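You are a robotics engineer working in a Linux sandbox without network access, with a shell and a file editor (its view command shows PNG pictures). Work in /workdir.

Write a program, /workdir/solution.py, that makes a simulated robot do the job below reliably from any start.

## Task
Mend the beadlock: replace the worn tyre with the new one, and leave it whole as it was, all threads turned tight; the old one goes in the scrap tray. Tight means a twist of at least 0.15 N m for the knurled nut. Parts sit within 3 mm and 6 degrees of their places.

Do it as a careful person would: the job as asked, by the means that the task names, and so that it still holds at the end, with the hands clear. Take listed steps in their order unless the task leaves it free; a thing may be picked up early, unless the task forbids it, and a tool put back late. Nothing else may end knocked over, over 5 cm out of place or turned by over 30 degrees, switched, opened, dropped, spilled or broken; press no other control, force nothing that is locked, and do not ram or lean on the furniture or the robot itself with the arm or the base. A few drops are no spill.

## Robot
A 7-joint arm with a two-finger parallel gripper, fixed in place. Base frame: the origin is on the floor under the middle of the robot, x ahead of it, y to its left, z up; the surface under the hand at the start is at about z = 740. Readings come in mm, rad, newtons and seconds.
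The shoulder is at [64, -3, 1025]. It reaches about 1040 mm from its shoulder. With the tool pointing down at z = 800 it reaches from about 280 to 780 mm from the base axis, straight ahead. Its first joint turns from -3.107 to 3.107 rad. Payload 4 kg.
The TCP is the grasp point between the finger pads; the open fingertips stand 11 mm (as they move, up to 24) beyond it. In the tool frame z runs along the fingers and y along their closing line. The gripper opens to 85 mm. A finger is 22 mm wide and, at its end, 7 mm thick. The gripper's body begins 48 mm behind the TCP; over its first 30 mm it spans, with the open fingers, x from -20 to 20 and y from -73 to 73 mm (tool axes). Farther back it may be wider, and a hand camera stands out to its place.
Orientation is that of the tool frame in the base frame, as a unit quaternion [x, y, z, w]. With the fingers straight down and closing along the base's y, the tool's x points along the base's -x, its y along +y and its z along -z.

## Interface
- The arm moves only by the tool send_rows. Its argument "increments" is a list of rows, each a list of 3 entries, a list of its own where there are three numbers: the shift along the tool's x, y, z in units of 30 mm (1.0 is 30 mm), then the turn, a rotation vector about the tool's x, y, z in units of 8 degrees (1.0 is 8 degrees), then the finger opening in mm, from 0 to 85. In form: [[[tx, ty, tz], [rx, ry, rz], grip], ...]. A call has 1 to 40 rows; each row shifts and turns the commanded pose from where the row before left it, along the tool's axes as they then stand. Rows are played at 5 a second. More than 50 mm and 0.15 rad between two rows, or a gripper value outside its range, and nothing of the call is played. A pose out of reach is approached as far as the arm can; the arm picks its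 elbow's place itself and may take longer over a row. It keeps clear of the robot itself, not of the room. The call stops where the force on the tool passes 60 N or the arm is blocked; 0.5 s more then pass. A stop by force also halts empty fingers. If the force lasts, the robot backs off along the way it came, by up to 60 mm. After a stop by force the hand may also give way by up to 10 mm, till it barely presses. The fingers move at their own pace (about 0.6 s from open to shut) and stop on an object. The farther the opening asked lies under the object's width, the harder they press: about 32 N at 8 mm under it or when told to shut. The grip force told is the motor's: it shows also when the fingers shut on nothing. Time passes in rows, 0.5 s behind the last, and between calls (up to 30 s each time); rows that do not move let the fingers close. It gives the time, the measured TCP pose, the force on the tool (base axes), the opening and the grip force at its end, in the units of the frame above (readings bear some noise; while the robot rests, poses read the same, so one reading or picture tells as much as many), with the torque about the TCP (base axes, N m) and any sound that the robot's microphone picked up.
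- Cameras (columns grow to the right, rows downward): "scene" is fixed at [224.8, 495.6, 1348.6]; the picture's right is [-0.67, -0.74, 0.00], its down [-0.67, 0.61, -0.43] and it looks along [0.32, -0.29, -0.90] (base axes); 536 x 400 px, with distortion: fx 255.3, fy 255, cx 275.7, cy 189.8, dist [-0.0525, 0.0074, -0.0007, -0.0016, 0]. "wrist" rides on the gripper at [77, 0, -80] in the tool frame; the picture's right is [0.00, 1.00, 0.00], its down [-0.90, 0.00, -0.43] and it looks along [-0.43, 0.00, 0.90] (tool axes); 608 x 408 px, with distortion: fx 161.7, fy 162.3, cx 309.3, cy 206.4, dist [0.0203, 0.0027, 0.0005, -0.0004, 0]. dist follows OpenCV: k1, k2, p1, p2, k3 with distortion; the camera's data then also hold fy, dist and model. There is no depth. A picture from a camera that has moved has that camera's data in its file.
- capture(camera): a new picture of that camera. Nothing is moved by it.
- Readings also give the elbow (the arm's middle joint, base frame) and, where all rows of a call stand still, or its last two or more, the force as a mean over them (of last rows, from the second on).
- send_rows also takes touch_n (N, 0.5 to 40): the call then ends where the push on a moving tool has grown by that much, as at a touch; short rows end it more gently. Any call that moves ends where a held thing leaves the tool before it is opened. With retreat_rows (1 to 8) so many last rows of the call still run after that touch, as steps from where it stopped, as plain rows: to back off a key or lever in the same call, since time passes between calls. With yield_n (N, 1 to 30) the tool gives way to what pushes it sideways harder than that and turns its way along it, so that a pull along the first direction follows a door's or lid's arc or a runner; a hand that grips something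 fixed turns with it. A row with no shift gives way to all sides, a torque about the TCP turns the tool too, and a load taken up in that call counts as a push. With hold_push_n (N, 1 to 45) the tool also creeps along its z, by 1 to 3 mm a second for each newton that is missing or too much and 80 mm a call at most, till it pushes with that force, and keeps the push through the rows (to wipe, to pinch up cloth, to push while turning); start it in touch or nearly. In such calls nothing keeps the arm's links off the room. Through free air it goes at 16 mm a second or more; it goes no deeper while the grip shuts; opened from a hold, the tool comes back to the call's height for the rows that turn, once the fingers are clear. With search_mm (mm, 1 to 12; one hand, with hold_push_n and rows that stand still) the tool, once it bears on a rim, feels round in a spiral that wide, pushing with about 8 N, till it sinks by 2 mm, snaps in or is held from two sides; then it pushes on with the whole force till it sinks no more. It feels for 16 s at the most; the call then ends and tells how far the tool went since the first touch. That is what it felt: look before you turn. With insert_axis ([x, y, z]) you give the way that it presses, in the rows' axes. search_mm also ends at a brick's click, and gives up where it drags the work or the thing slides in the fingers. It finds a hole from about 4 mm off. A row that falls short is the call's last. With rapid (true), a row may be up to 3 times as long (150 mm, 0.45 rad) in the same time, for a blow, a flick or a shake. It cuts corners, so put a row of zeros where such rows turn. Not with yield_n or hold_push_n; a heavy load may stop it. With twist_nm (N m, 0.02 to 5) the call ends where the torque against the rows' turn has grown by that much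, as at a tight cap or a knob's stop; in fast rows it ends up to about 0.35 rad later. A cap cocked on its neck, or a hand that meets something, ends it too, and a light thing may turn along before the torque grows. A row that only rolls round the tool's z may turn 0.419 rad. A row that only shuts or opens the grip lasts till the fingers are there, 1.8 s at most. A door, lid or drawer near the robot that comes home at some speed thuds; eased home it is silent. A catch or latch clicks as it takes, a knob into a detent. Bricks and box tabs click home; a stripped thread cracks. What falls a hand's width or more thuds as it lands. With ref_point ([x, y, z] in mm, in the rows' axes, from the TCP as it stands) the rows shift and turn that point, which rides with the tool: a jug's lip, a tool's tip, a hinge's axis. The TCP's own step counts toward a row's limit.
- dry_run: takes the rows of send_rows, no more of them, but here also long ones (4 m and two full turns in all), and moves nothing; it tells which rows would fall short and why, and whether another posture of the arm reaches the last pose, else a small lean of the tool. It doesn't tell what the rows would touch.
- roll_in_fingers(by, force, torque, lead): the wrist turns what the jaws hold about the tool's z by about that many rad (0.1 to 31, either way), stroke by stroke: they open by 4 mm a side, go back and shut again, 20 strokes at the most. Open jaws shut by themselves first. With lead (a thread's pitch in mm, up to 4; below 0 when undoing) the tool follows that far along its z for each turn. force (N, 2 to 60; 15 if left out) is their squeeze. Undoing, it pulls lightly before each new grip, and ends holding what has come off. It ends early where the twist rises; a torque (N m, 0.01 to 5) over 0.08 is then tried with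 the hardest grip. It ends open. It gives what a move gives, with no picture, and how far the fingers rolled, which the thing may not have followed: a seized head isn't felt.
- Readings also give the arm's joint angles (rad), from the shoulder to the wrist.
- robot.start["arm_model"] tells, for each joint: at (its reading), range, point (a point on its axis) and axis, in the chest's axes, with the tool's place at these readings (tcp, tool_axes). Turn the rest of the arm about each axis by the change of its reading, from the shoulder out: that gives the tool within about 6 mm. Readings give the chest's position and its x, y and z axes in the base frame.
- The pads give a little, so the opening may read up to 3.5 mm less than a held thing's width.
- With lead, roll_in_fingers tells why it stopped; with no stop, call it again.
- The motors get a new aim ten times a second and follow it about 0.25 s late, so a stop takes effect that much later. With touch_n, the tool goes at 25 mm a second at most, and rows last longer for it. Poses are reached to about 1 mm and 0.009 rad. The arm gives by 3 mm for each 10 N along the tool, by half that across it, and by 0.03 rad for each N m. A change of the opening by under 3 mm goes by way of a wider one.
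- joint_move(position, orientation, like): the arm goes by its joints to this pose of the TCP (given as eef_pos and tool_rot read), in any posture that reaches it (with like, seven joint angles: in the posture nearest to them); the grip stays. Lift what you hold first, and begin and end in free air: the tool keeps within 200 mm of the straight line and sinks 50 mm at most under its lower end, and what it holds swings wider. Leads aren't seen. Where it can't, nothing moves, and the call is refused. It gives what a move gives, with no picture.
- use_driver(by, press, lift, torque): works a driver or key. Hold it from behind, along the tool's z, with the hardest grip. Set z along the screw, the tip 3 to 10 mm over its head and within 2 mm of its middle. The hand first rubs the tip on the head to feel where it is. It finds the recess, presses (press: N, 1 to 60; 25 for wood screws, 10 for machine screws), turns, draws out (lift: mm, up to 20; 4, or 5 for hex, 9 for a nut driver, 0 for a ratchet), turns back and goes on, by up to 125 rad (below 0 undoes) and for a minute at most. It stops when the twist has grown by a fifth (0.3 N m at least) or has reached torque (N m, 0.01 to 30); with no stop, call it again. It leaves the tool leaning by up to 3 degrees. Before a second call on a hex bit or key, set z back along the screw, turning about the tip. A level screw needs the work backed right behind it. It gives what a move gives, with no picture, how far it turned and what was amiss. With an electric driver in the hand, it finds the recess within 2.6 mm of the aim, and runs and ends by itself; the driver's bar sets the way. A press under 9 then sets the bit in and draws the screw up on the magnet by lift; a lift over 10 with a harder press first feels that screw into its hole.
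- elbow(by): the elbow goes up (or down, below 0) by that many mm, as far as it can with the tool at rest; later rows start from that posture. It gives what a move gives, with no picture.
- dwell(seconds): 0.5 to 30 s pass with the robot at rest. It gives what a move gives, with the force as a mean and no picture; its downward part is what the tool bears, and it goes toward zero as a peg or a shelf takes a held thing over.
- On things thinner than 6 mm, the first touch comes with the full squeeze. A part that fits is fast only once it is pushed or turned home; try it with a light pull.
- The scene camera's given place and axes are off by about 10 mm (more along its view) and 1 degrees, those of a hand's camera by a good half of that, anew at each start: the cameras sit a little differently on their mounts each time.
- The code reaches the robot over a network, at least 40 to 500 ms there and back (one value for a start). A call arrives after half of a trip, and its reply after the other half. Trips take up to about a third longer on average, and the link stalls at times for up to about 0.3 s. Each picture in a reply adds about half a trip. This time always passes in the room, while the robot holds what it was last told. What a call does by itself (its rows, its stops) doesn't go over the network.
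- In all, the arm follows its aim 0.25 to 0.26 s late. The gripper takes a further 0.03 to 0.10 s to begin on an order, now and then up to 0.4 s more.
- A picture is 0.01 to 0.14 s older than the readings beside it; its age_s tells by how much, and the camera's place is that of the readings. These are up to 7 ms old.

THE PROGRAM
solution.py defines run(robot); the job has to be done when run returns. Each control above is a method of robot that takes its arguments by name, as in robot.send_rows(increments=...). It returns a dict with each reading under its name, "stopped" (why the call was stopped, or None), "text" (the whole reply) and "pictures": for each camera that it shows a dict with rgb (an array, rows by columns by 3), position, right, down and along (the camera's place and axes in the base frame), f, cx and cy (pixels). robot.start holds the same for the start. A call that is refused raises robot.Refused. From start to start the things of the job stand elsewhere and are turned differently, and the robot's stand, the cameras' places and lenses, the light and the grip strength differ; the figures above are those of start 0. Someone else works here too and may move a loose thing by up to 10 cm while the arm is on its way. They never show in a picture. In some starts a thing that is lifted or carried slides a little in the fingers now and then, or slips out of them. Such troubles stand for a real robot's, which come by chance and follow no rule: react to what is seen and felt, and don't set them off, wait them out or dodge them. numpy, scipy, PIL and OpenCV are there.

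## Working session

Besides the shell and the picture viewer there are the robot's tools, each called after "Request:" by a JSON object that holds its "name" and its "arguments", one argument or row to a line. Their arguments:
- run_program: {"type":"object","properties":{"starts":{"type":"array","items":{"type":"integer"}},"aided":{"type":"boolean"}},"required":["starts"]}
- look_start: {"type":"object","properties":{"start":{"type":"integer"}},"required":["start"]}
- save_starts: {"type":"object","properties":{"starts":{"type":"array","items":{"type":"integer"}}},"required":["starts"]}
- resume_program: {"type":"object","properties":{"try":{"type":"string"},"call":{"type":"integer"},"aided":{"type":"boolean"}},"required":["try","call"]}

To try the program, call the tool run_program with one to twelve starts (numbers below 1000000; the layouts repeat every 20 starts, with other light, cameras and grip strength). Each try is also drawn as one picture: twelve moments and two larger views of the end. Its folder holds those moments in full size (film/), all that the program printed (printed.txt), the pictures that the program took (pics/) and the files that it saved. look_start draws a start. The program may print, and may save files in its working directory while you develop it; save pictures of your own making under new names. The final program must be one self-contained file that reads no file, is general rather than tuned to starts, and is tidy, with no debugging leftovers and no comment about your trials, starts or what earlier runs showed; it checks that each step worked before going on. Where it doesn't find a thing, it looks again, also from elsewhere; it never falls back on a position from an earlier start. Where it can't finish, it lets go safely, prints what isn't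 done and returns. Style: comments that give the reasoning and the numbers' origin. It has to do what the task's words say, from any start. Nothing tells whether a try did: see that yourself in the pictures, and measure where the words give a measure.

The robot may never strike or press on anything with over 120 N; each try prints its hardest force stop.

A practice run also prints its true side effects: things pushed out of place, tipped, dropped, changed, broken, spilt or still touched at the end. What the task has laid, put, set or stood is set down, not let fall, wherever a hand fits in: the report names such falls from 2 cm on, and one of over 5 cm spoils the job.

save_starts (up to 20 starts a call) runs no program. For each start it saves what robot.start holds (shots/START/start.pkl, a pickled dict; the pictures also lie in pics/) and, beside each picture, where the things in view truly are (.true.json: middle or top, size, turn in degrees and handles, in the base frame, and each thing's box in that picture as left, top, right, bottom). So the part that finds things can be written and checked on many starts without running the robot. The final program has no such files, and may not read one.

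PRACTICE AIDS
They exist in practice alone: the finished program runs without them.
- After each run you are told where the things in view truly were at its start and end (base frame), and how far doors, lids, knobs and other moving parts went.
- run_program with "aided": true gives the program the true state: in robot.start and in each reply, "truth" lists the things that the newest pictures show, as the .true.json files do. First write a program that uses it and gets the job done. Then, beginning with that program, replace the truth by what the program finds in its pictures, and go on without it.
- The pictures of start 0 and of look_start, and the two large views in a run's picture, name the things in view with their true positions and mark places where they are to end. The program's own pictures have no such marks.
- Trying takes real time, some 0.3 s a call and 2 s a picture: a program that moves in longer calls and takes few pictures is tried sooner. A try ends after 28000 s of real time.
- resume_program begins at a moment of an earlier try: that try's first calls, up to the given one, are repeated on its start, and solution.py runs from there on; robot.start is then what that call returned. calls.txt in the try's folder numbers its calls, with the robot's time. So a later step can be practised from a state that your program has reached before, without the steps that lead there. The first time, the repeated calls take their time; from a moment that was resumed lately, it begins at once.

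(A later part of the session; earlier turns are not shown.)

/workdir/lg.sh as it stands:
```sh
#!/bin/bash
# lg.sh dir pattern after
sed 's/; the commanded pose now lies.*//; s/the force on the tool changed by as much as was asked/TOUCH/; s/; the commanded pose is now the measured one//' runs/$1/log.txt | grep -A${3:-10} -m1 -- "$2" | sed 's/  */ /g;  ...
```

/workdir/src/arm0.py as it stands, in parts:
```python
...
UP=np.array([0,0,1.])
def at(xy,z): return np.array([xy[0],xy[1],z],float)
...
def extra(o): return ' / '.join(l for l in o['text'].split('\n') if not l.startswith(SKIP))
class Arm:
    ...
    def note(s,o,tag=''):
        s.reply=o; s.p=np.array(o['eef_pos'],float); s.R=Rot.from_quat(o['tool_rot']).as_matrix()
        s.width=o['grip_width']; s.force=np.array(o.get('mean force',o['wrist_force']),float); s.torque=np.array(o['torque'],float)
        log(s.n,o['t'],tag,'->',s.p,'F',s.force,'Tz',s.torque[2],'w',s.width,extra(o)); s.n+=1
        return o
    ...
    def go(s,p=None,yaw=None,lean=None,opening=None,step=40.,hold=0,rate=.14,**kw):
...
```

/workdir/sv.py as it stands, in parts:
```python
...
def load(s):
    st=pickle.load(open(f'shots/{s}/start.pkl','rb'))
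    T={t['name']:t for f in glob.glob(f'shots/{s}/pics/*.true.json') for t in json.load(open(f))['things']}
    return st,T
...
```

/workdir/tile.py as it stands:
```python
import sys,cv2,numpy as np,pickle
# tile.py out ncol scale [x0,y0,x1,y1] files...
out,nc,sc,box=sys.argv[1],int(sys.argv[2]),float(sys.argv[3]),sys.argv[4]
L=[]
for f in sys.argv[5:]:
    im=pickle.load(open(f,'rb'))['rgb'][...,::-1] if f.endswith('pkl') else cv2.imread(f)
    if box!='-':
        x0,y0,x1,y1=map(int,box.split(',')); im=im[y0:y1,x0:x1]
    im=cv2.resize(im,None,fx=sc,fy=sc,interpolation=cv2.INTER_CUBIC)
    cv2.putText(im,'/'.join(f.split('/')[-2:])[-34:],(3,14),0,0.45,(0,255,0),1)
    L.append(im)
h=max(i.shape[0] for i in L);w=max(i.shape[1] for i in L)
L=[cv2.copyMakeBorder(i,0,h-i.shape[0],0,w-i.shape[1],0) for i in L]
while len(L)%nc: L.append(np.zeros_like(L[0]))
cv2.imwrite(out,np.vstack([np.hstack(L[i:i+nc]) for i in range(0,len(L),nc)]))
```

Request:
{"name": "resume_program", "arguments": {
  "try": "runs/018_start0",
  "call": 222,
  "aided": true
}}

```text
start 0: the program ran to its end; ended at 553 s after 96 calls; force stops 0; side effects: ty nut is still touched; picture: runs/023_start0/film.png
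truly, at the start (base frame, mm): inner rim middle [330.0, 517.0, 772.0], turned 0.0 degrees; new tyre middle [197.0, 461.0, 762.0], turned 83.0 degrees; outer rim middle [330.0, 517.0, 806.0], turned 0.0 degrees; knurled nut middle [330.0, 517.0, 830.0], turned 0.0 degrees; hub cap middle [330.0, 517.0, 842.0], turned 0.0 degrees; worn tyre middle [330.0, 517.0, 785.0], turned 0.0 degrees; scrap tray top [503.0, 573.0, 744.0], turned 35.0 degrees
truly, at the end (base frame, mm): inner rim middle [330.0, 517.0, 772.0], turned 4.0 degrees; new tyre middle [331.0, 517.0, 785.0], turned 91.0 degrees; outer rim middle [331.0, 517.0, 806.0], turned 0.0 degrees; brass hub weight middle [331.0, 517.0, 820.0], turned 1.0 degrees; knurled nut middle [330.0, 517.0, 829.0], turned -85.0 degrees; hub cap middle [235.0, 393.0, 746.0], turned 0.0 degrees; worn tyre middle [503.0, 572.0, 766.0], turned 14.0 degrees; scrap tray top [503.0, 573.0, 744.0], turned 35.0 degrees; scrap tray middle [503.0, 573.0, 753.0], turned 35.0 degrees; leaflet middle [407.0, 851.0, 873.0], turned 10.0 degrees; green jerry can middle [694.0, 567.0, 764.0], turned -7.0 degrees; thumb nut middle [707.0, 497.0, 748.0], turned 0.0 degrees; sand ladder middle [720.0, 433.0, 752.0], turned 0.0 degrees; ladder rest middle [720.0, 402.0, 745.0], turned 0.0 degrees; sand ladder middle [720.0, 371.0, 752.0], turned 0.0 degrees; red jerry can middle [760.0, 560.0, 764.0], turned 4.0 degrees
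0 128 [0.14 0.15 0.2 ] -94.0 
1 121 [0.13 0.19 0.22] -101.0 
2 114 [0.13 0.2  0.18] -108.0 
3 108 [0.24 0.22 0.34] -115.0 
4 101 [0.39 0.34 0.5 ] -121.0 
5 94 [0.5  0.54 0.57] -127.0 
6 87 [0.44 0.47 0.33] -128.0 
7 80 [0.35 0.37 0.34] -129.0 
8 73 [0.26 0.21 0.22] -129.0 
9 66 [0.05 0.26 0.36] -129.0 
10 60 [0.52 0.58 0.53] -131.0 
11 52 [0.47 0.41 0.37] -132.0 
0 56 [-0.28 -0.21 -0.09] -131.0 
1 61 [-0.14 -0.12 -0.18] -131.0 
2 66 [-0.29 -0.43 -0.42] -130.0 
3 71 [-0.31 -0.29 -0.51] -127.0 
4 77 [-0.48 -0.22 -0.19] -122.0 
5 82 [-0.17 -0.33 -0.34] -117.0 
6 87 [-0.32 -0.26 -0.2 ] -112.0 
7 92 [-0.18 -0.2  -0.15] -106.0 
8 98 [-0.21 -0.2  -0.18] -101.0 
9 103 [-0.19 -0.07 -0.07] -96.0 
10 108 [-0.19 -0.07 -0.13] -91.0 
11 113 [-0.14 -0.14 -0.08] -85.0
```

```bash
cd /workdir; cat src/arm0.py > solution.py; cat >> solution.py <<'EOF'
def nut(robot):
    o=robot.capture(camera='wrist'); t=[t for t in o['truth'] if 'knurl' in t['name']]
    return t and (t[0]['yaw'],t[0]['centre'],t[0]['tilt'])
def run(robot):
    a=Arm(robot); a.opening=44; a.yaw=-1.6
    def roll(**kw):
        o=a.note(robot.roll_in_fingers(**kw)); print(kw,o['t'],a.p,round(np.arctan2(a.R[1,0],a.R[0,0]),2),a.width,o['joint angles'][6],a.force,extra(o),'|',o['stopped'],nut(robot),[k for k in o]); return o
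    for i in range(4):
        o=roll(by=-31,force=30,lead=-1)
        if a.width<35: break
    a.aim=a.p.copy(); a.yaw=np.arctan2(a.R[1,0],a.R[0,0]); a.opening=0; W=a.p[:2].copy()
    print(a.go(at(W,880),step=4,touch_n=8),nut(robot))
    a.go(at(W,851),step=2,touch_n=5); print(a.p)
    if a.p[2]>859: a.go(hold=3,hold_push_n=6,search_mm=5); print(a.p)
    for i in range(4):
        o=roll(by=31,force=30,lead=1,torque=.35)
        if 'twist' in o['text']: break
EOF
```

```text
(no output)
```

Request:
{"name": "resume_program", "arguments": {
  "try": "runs/018_start0",
  "call": 28,
  "aided": true
}}

```text
start 0: the program ran to its end; ended at 425 s after 15 calls; force stops 0; side effects: none; picture: runs/024_start0/film.png
truly, at the start (base frame, mm): inner rim middle [330.0, 517.0, 772.0], turned 0.0 degrees; new tyre middle [197.0, 461.0, 762.0], turned 83.0 degrees; outer rim middle [330.0, 517.0, 806.0], turned 0.0 degrees; knurled nut middle [330.0, 517.0, 830.0], turned 0.0 degrees; hub cap middle [330.0, 517.0, 842.0], turned 0.0 degrees; worn tyre middle [330.0, 517.0, 785.0], turned 0.0 degrees; scrap tray top [503.0, 573.0, 744.0], turned 35.0 degrees
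truly, at the end (base frame, mm): inner rim middle [330.0, 517.0, 772.0], turned 0.0 degrees; new tyre middle [197.0, 461.0, 762.0], turned 83.0 degrees; outer rim middle [330.0, 517.0, 806.0], turned 0.0 degrees; brass hub weight middle [330.0, 517.0, 820.0], turned 0.0 degrees; knurled nut middle [330.0, 517.0, 830.0], turned 166.0 degrees; hub cap middle [235.0, 393.0, 746.0], turned 0.0 degrees; worn tyre middle [330.0, 517.0, 785.0], turned 0.0 degrees; scrap tray top [503.0, 573.0, 744.0], turned 35.0 degrees; scrap tray middle [503.0, 573.0, 753.0], turned 35.0 degrees; leaflet middle [407.0, 851.0, 873.0], turned 10.0 degrees; sand ladder middle [720.0, 433.0, 752.0], turned 0.0 degrees; ladder rest middle [720.0, 402.0, 745.0], turned 0.0 degrees; sand ladder middle [720.0, 371.0, 752.0], turned 0.0 degrees
text', 't', 'eef_pos', 'tool_rot', 'wrist_force', 'mean force', 'torque', 'grip_width', 'grasp_force', 'joint angles', 'elbow', 'chest position', 'chest axes', 'fingers rolled', 'strokes', 'truth', 'pictures']
{'by': -31, 'force': 30, 'lead': -1} 182.1 [329.5 518.  853.7] -1.95 45.0 2.777 [0.08 0.22 0.08] fingers rolled: -13.09 / strokes: 5 | None (163.0, [330.0, 517.0, 834.0], 0) ['stopped', 'text', 't', 'eef_pos', 'tool_rot', 'wrist_force', 'mean force', 'torque', 'grip_width', 'grasp_force', 'joint angles', 'elbow', 'chest position', 'chest axes', 'fingers rolled', 'strokes', 'truth', 'pictures']
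{'by': -31, 'force': 30, 'lead': -1} 249.7 [329.7 517.2 860.8] -1.95 29.6 2.772 [ 0.1 -0.5  0.7] fingers rolled: -12.566 / strokes: 5 / stopped: it has come off its thread and is still held | it has come off its thread and is still held (164.0, [330.0, 517.0, 841.0], 1) ['stopped', 'text', 't', 'eef_pos', 'tool_rot', 'wrist_force', 'torque', 'grip_width', 'grasp_force', 'joint angles', 'elbow', 'chest position', 'chest axes', 'fingers rolled', 'strokes', 'truth', 'pictures']
None (164.0, [330.0, 517.0, 860.0], 1)
[330.2 516.8 856.1]
{'by': 31, 'force': 30, 'lead': 1, 'torque': 0.35} 322.7 [329.9 516.7 853.8] -1.08 44.4 -1.983 [ 0.35 -0.1   0.04] fingers rolled: 17.977 / strokes: 6 | None (-144.0, [330.0, 517.0, 833.0], 0) ['stopped', 'text', 't', 'eef_pos', 'tool_rot', 'wrist_force', 'mean force', 'torque', 'grip_width', 'grasp_force', 'joint angles', 'elbow', 'chest position', 'chest axes', 'fingers rolled', 'strokes', 'truth', 'pictures']
{'by': 31, 'force': 30, 'lead': 1, 'torque': 0.35} 383.9 [330.7 517.2 851.9] -2.14 44.4 -2.906 [ 0.04 -0.19 -0.05] fingers rolled: 13.614 / strokes: 5 | None (159.0, [330.0, 517.0, 831.0], 0) ['stopped', 'text', 't', 'eef_pos', 'tool_rot', 'wrist_force', 'mean force', 'torque', 'grip_width', 'grasp_force', 'joint angles', 'elbow', 'chest position', 'chest axes', 'fingers rolled', 'strokes', 'truth', 'pictures']
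{'by': 31, 'force': 30, 'lead': 1, 'torque': 0.35} 424.9 [330.3 517.  851.6] -1.11 44.4 -2.018 [ 0.28 -0.05 -0.18] fingers rolled: 5.62 / strokes: 4 / stopped: the twist at the wrist rose to the torque asked for | the twist at the wrist rose to the torque asked for (166.0, [330.0, 517.0, 830.0], 0) ['stopped', 'text', 't', 'eef_pos', 'tool_rot', 'wrist_force', 'mean force', 'torque', 'grip_width', 'grasp_force', 'joint angles', 'elbow', 'chest position', 'chest axes', 'fingers rolled', 'strokes', 'truth', 'pictures']
```

```bash
cd /workdir; ./lg.sh 018_start0 "SNAP cal4" 7 200; ./lg.sh 018_start0 "^251 " 8 260; cat src/arm0.py > solution.py; cat >> solution.py <<'EOF'
def cap(robot):
    o=robot.capture(camera='wrist'); t=[t for t in o['truth'] if 'hub cap' in t['name']]
    return t and (t[0]['centre'],t[0]['tilt'],t[0].get('foot_top_z'))
def run(robot):
    a=Arm(robot); a.opening=0
    print(a.p,cap(robot))
    for n in (4,8,12):
        a.go(hold=5,hold_push_n=n); print(n,a.p,a.force,extra(a.reply),cap(robot)); 
    a.aim=a.p.copy(); a.go(a.p+UP*1,hold=3); print(a.p,a.force,extra(a.reply),cap(robot))
    for i in range(5): a.go(a.aim+UP*1,hold=3); print(a.p,a.force,extra(a.reply),cap(robot))
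EOF
```

```text
 SNAP cal4 [('new t', [197, 461, 762], 83, 0), ('outer', [330, 517, 806], 0, 0), ('brass', [330, 517, 820], 0, 0), ('knurl', [330, 517, 830], 0, 0), ('hub c', [330, 517, 842], 0, 0), ('worn ', [330, 5
12 16.7 go [330. 517. 900.] y-0.47 g85 -> [329.9 517.7 902.3] F [-0.6 -1.3 0. ] Tz 0.02 w 85.4 
13 18.1 go [330. 517. 861.5] y-0.47 g40 -> [330.1 518.3 862.6] F [-0.4 -0.2 0.1] Tz 0.02 w 40.1 
14 20.1 go [330. 517. 861.5] y-0.47 g0 -> [329.8 517.2 862.7] F [-1.17 -2.16 0.84] Tz 0.02 w 16.6 
15 21.7 go [330. 517. 877.5] y-0.47 g0 -> [331. 518.2 877.9] F [-0.3 -0.4 0.4] Tz -0.03 w 16.6 heard: pop
16 22.7 go [330. 517. 900.] y-0.47 g0 -> [330.2 517.7 899.9] F [-0.1 -0.7 -0.2] Tz 0.01 w 16.6 
17 24.5 go [235. 392. 900.] y-0.47 g0 -> [232.5 390.8 903.1] F [-0.1 -0.5 -0.1] Tz 0.0 w 16.6 
 SNAP hold_hub [('new t', [197, 461, 762], 83, 0), ('outer', [330, 517, 806], 0, 0), ('brass', [330, 517, 820], 0, 0), ('knurl', [330, 517, 830], 0, 0), ('hub c', [233, 391, 883], 0, 0), ('worn ', [33
251 495.3 go [330. 517. 857.5] y-0.47 g0 -> [329.8 517.3 862.3] F [-0.4 -0.4 0.6] Tz 0.0 w 16.8 stopped in row 11: TOUCH
 INSERTED hub cap 0.7999999999999545
252 496.9 go [330. 517. 862.3] y-0.47 g40 -> [329.8 517.3 862.3] F [-0.05 -0.12 0.43] Tz -0.01 w 40.5 
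253 498.1 go [330. 517. 890.] y-0.47 g40 -> [330.5 516.4 890.5] F [-0.3 -0.1 -0.1] Tz 0.0 w 40.5 
254 499.3 jump [330. 517. 890.] -> [330. 516.8 890.2] F [ 1.5 0.1 -0.7] Tz -0.02 w 40.5 
 SNAP on_hub [('new t', [331, 517, 785], 91, 0), ('outer', [331, 517, 806], 0, 0), ('brass', [331, 517, 820], 0, 0), ('knurl', [330, 517, 829], -122, 0), ('hub c', [330, 517, 844], 0, 0), ('worn ', [503, 572, 766], 14, 0), ('scrap', [503, 573, 744], 35, None),
256 501.5 go [330. 517. 960.] y-0.47 g85 -> [329.2 514.9 959.1] F [-0.3 0.8 -0.1] Tz -0.01 w 85.4 
 SNAP end [('new t', [331, 517, 785], 91, 0), ('outer', [331, 517, 806], 0, 0), ('knurl', [330, 517, 829], -122, 0), ('hub c', [330, 517, 844], 0, 0), ('worn ', [503, 572, 766], 14, 0), ('scrap', [503, 573, 744], 35, None), ('scrap', [503, 573, 753], 35, 0)]
```

Request:
{"name": "resume_program", "arguments": {
  "try": "runs/018_start0",
  "call": 251,
  "aided": true
}}

```text
start 0: the program ran to its end; ended at 515 s after 19 calls; force stops 0; side effects: ty cap is still touched; picture: runs/025_start0/film.png
truly, at the start (base frame, mm): inner rim middle [330.0, 517.0, 772.0], turned 0.0 degrees; new tyre middle [197.0, 461.0, 762.0], turned 83.0 degrees; outer rim middle [330.0, 517.0, 806.0], turned 0.0 degrees; knurled nut middle [330.0, 517.0, 830.0], turned 0.0 degrees; hub cap middle [330.0, 517.0, 842.0], turned 0.0 degrees; worn tyre middle [330.0, 517.0, 785.0], turned 0.0 degrees; scrap tray top [503.0, 573.0, 744.0], turned 35.0 degrees
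truly, at the end (base frame, mm): inner rim middle [330.0, 517.0, 772.0], turned 4.0 degrees; new tyre middle [331.0, 517.0, 785.0], turned 91.0 degrees; outer rim middle [331.0, 517.0, 806.0], turned 0.0 degrees; brass hub weight middle [331.0, 517.0, 820.0], turned 0.0 degrees; knurled nut middle [330.0, 517.0, 829.0], turned -122.0 degrees; hub cap middle [330.0, 517.0, 842.0], turned -3.0 degrees; worn tyre middle [503.0, 572.0, 766.0], turned 14.0 degrees; scrap tray top [503.0, 573.0, 744.0], turned 35.0 degrees; scrap tray middle [503.0, 573.0, 753.0], turned 35.0 degrees; leaflet middle [407.0, 851.0, 873.0], turned 10.0 degrees; sand ladder middle [720.0, 433.0, 752.0], turned 0.0 degrees; ladder rest middle [720.0, 402.0, 745.0], turned 0.0 degrees; sand ladder middle [720.0, 371.0, 752.0], turned 0.0 degrees
[329.8 517.4 862.3] ([331.0, 517.0, 844.0], 1, [837.0, 851.0])
4 [329.9 517.5 862.1] [-0.17 -0.51  3.15]  ([331.0, 517.0, 844.0], 1, [837.0, 850.0])
8 [329.8 517.5 861.9] [-0.51 -0.79  7.31]  ([331.0, 517.0, 843.0], 1, [837.0, 850.0])
12 [329.5 517.3 861.1] [-2.02 -2.79 10.56] heard: snap ([330.0, 517.0, 842.0], 0, [836.0, 849.0])
[329.4 517.3 861.1] [-1.49 -2.41  9.87]  ([330.0, 517.0, 842.0], 0, [836.0, 849.0])
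[329.4 517.3 861.1] [-2.04 -0.93  8.26]  ([330.0, 517.0, 842.0], 0, [836.0, 849.0])
[329.3 517.3 861. ] [-0.95 -1.32  6.66]  ([330.0, 517.0, 842.0], 0, [836.0, 849.0])
[329.3 517.3 861. ] [-0.46 -1.08  4.89]  ([330.0, 517.0, 842.0], 0, [836.0, 849.0])
[329.3 517.4 860.9] [-0.26 -0.71  3.89]  ([330.0, 517.0, 842.0], 0, [836.0, 849.0])
[329.3 517.4 860.9] [-0.07 -0.23  2.47]  ([330.0, 517.0, 842.0], 0, [836.0, 849.0])
```

```bash
cd /workdir; for s in 2 3 7 8 13; do echo "== $s: $(cat runs/018_start$s/printed.txt | tr '\n' ' ' | cut -c1-200)"; ./lg.sh 018_start$s "" 1000 170 | grep -v SNAP | tail -6 | head -5; done
```

```text
== 2: FAILED Exception('stopped in row 1: the held thing left the tool; the commanded pose is now the measured one') call 145 
135 237.8 go [118.27 655.6 785.5 ] y-0.43 g38 -> [118.9 655.9 785.3] F [0.4 0.2 0.3] Tz 0.01 w 37.5 
136 239.3 go [118.27 655.6 785.5 ] y-0.43 g0 -> [118.5 655.5 785.8] F [-0.43 -0.05 0.92] Tz 0.03 w 31.0 
137 240.9 go [118.27 655.6 810.5 ] y-0.43 g0 -> [118. 655.1 810.3] F [-0.3 -0.3 -1.3] Tz -0.01 w 30.7 
138 242.4 go [118.27 655.6 900. ] y-0.43 g0 -> [117.4 654.7 900.3] F [0.1 0.3 0.8] Tz 0.0 w 0.0 
140 243.4 go [218.15 526.39 900. ] y-0.28 g0 -> [118.4 653.8 899.2] F [ 0.7 0.2 -0.9] Tz 0.02 w 0.0 stopped in row 1: the held thing left the tool
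== 3: FAILED Exception("stopped in row 5: the force on the tool changed by as much as was asked; the commanded pose now lies on the row's line, as far along as the tool got") call 139 
128 230.2 go [ 321.78 -436.78 857.24] y-2.51 g48 -> [ 321.9 -436.9 856.9] F [0.5 0.9 0.2] Tz 0.02 w 48.3 
129 231.5 jump [ 321.78 -436.78 900. ] -> [ 322.1 -437.2 900.4] F [-0.8 -0.1 0.5] Tz -0.05 w 48.3 
131 234.1 go [ 428.38 -144.8 900. ] y-2.33 g48 -> [ 427.7 -144.7 901.1] F [ 0.1 0.5 -0.1] Tz -0.01 w 48.3 
133 235.6 go [ 431.97 -148.19 823.49] y-2.33 g48 -> [ 431.2 -148.3 822.8] F [ 0.4 -1. 0.6] Tz 0.05 w 48.3 
134 237.2 go [ 439.49 -155.29 784.85] y-2.33 g48 -> [ 434.3 -151.3 811.6] F [-0.4 0.9 2.2] Tz 0.02 w 48.3 stopped in row 5: TOUCH
== 7: FAILED Exception('stopped in row 1: the held thing left the tool; the commanded pose is now the measured one') call 177 
168 301.4 go [355. 442. 784.7] y-0.44 g42 -> [353.9 440. 781.9] F [ 0.4 -0.3 -0.5] Tz 0.03 w 42.2 
169 302.6 go [355. 442. 764.7] y-0.44 g42 -> [355.5 440.7 763.2] F [-0.2 -0.3 -0.5] Tz -0.02 w 42.2 
170 304.3 go [355. 442. 764.7] y-0.44 g0 -> [354.7 442. 763.9] F [0.13 0.39 1.34] Tz 0.0 w 24.6 
171 305.8 go [355. 442. 900.] y-0.44 g0 -> [354. 442. 899.6] F [-0.5 0.8 -0.6] Tz -0.01 w 0.0 heard: thud
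172 306.7 go [330. 567. 900.] y-0.44 g0 -> [354.3 442.4 899.4] F [ 0.3 0.1 -0.3] Tz -0.04 w 0.0 stopped in row 1: the held thing left the tool
== 8: 
239 454.9 go [ 417. -380. 857.5] y-2.39 g0 -> [ 417.3 -380.2 862.7] F [-0.1 1.2 0.7] Tz -0.02 w 16.9 stopped in row 11: TOUCH
 INSERTED hub cap 1.2000000000000455
240 456.5 go [ 417. -380. 862.7] y-2.39 g40 -> [ 417.3 -380.2 862.7] F [-0.14 -0.08 0.19] Tz -0.01 w 39.9 
241 457.7 go [ 417. -380. 890.] y-2.39 g40 -> [ 417.4 -380.2 890.6] F [0.1 0.4 0.2] Tz 0.02 w 39.9 
242 458.7 jump [ 417. -380. 890.] -> [ 417.1 -380.2 890.1] F [ 0.3 -0.1 -0.6] Tz 0.02 w 39.9 
== 13: 
253 469.2 go [330. 467. 866.5] y-0.52 g0 -> [330.8 466.7 861.2] F [ 1.05 -1.27 3.7 ] Tz -0.03 w 16.6 the tool went since the first touch: [0, -0.3, -5] / stopped in row 3
 INSERTED hub cap -0.2999999999999545
254 470.6 go [330.8 466.7 861.2] y-0.52 g40 -> [330.7 466.7 861.2] F [-0.01 -0.28 0.16] Tz -0.03 w 40.9 heard: snap
255 471.6 go [330.8 466.7 890. ] y-0.52 g40 -> [330.7 466.3 889.2] F [-0.3 0.6 -0.9] Tz -0.04 w 40.9 
256 472.6 jump [330. 467. 890.] -> [330.3 467.3 889.6] F [ 0.7 -0.1 -0.6] Tz 0.02 w 40.9 
```

```bash
cd /workdir; cat > /tmp/a.py <<'EOF'
import json,glob,numpy as np
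for s in range(20):
    T={}
    for f in glob.glob('shots/%d/pics/*.true.json'%s):
        j=json.load(open(f)); j=j if isinstance(j,list) else j.get('things',j)
        for t in j: T.setdefault(t['name'],t)
    g=lambda n:np.array(T[n].get('centre',T[n].get('top'))[:2]) if n in T else np.array([np.nan]*2)
    W=g('hub cap'); sh=np.array([64,-3]); R=np.eye(2) if W[1]>0 else np.array([[0,-1],[1,0]])
    print(s,W,'rW %.0f'%np.linalg.norm(W-sh),'tray',R@(g('scrap tray')-W),'r %.0f'%np.linalg.norm(g('scrap tray')-sh),'tyre',R@(g('new tyre')-W),'r %.0f'%np.linalg.norm(g('new tyre')-sh),'leaf',R@(g('leaflet')-W))
EOF
python3 /tmp/a.py; python3 tile.py v/t.png 3 0.85 - runs/018_start{0,2,3,7,8,13}/p03_cal3.pkl
```

```text
0 [330. 517.] rW 584 tray [173.  56.] r 724 tyre [-133.  -56.] r 483 leaf [nan nan]
1 [ 417. -430.] rW 554 tray [183.  57.] r 735 tyre [-163.   38.] r 472 leaf [nan nan]
2 [230. 567.] rW 594 tray [168.  92.] r 741 tyre [-94. 127.] r 701 leaf [nan nan]
3 [ 417. -330.] rW 481 tray [157. -58.] r 567 tyre [-144.   55.] r 447 leaf [nan nan]
4 [330. 467.] rW 540 tray [156.  51.] r 670 tyre [-150.   48.] r 531 leaf [nan nan]
5 [430. 517.] rW 636 tray [164. -94.] r 680 tyre [-152.  -40.] r 526 leaf [nan nan]
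6 [330. 467.] rW 540 tray [196.  13.] r 668 tyre [-129.   -5.] r 485 leaf [ 61. 234.]
7 [330. 567.] rW 629 tray [197.  10.] r 742 tyre [-211.   46.] r 618 leaf [nan nan]
8 [ 417. -380.] rW 516 tray [179. -51.] r 633 tyre [-125.   99.] r 518 leaf [nan nan]
9 [230. 517.] rW 546 tray [162.  59.] r 665 tyre [-150.   56.] r 576 leaf [nan nan]
10 [330. 517.] rW 584 tray [150. -17.] r 653 tyre [-150.   66.] r 597 leaf [nan nan]
11 [330. 517.] rW 584 tray [187. -63.] r 643 tyre [-152.   56.] r 587 leaf [nan nan]
12 [330. 467.] rW 540 tray [199. -33.] r 638 tyre [-151.    3.] r 487 leaf [nan nan]
13 [330. 467.] rW 540 tray [188. -13.] r 644 tyre [-151.  -44.] r 441 leaf [nan nan]
14 [ 417. -380.] rW 516 tray [194.  40.] r 693 tyre [-147.  -32.] r 395 leaf [nan nan]
15 [230. 517.] rW 546 tray [149.  -5.] r 604 tyre [-71. 128.] r 655 leaf [nan nan]
16 [280. 517.] rW 563 tray [178. -50.] r 613 tyre [-128.   32.] r 559 leaf [nan nan]
17 [280. 517.] rW 563 tray [203. -19.] r 653 tyre [-139.   91.] r 616 leaf [nan nan]
18 [330. 467.] rW 540 tray [203. -31.] r 642 tyre [-141.   17.] r 503 leaf [ 59. 219.]
19 [280. 517.] rW 563 tray [182. -24.] r 636 tyre [-222.   -9.] r 511 leaf [nan nan]
```

View /workdir/v/t.png

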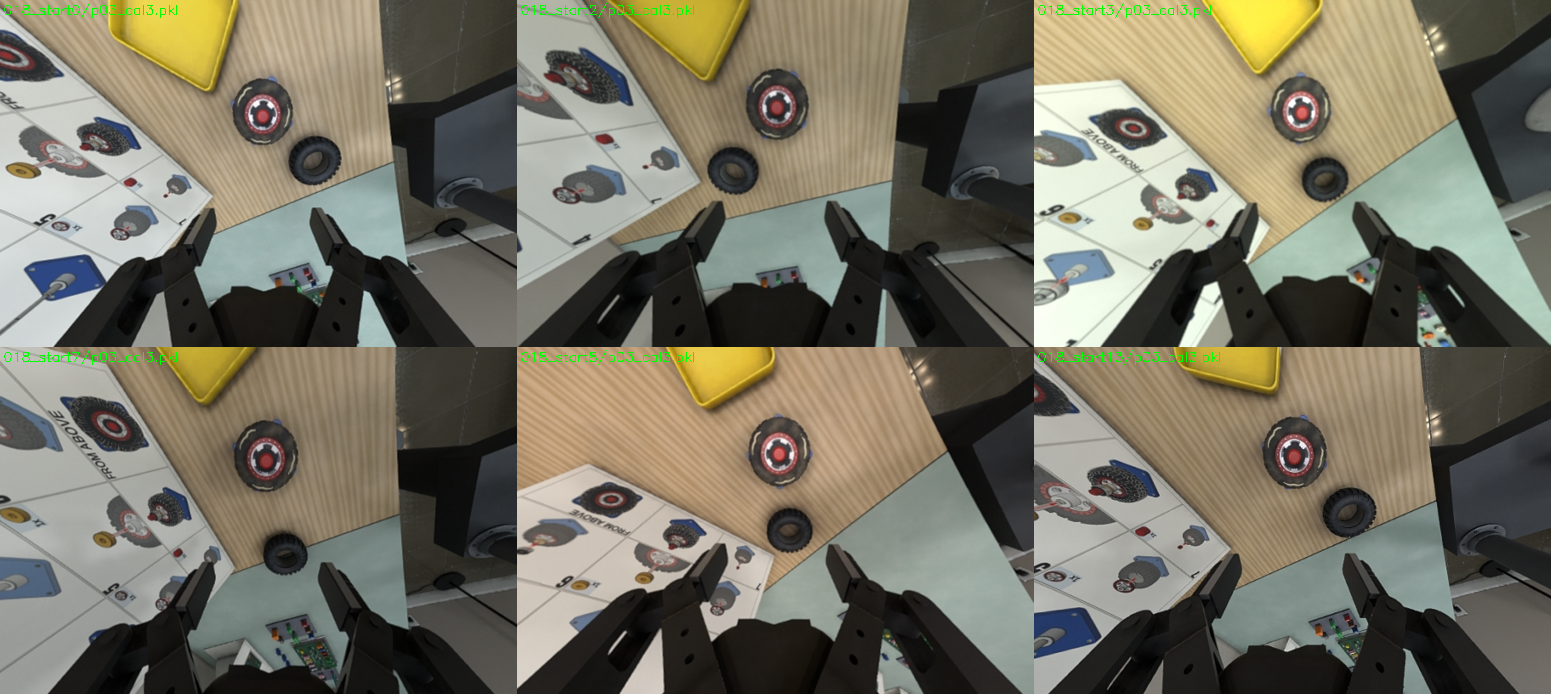

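```bash
cd /workdir; cat pre.py; sed -n '/^def run/,$p' runs/021_start3/solution.py; python3 tile.py v/t.png 4 0.75 60,0,560,330 runs/018_start{0,8}/p1{5_hold_wor,6_over_tray,8_put_tray}.pkl runs/018_start{0,8}/p{19_find_new,20_hold_new,21_over_wheel}.pkl
```

```text
LEAN=np.radians(15)
def setup(robot):
    global a,W,yaw,out,R,y,z,o3,x3,p,T,grasp,back
    a=Arm(robot); W=np.array([t['centre'] for t in robot.capture(camera='wrist')['truth'] if t['name']=='worn tyre'][0][:2]); az=bearing(W); yaw=az-1.57; a.yaw=yaw; a.opening=48
    def T(tag):
        o=robot.capture(camera='wrist'); print(tag,a.p,a.force,a.width,[(t['name'][:5],t['centre'],t['yaw'],t['tilt']) for t in o['truth'] if t['name'] in('inner rim','worn tyre')],extra(a.reply)[:60])
    out=heading(yaw-np.pi/2); R=tool_axes(yaw,LEAN); y,z=R[:,1],R[:,2]; o3=np.r_[out,0]; x3=R[:,0]
    p=at(W+out*42.3,808.5)
    a.aim=at(W+out*60,900); a.lean=LEAN
    def grasp(sq=0):
        a.go(p+y*2.5-z*40,opening=48); a.go(p+y*2.5,step=5,touch_n=8); a.go(p,opening=38,hold=1); a.grip(sq,3)
    def back():
        a.go(p+UP*(a.aim[2]-p[2]),lean=LEAN); a.go(p-UP*2,step=3,touch_n=6); a.grip(40,2); a.go(a.aim+y*3,opening=48); a.go(a.aim-z*70,step=20); T('  back')
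def run(robot):
    setup(robot)
    grasp(); T('gripped')
    for k in range(1,7): a.go(p+UP*2.5*k+x3*3.5*(-1)**k,step=4,hold=2); T('zig %d'%k)
    a.go(p+UP*25,step=5); T('up')
    for i in range(3):
        a.go(p+UP*3,step=5); a.go(p-UP*8,step=2,touch_n=18); a.grip(0,3); T('pressed')
        back(); grasp(); T('gripped'); a.go(p+UP*12,step=5,touch_n=12); a.grip(0,3); T('again')
    back()
```

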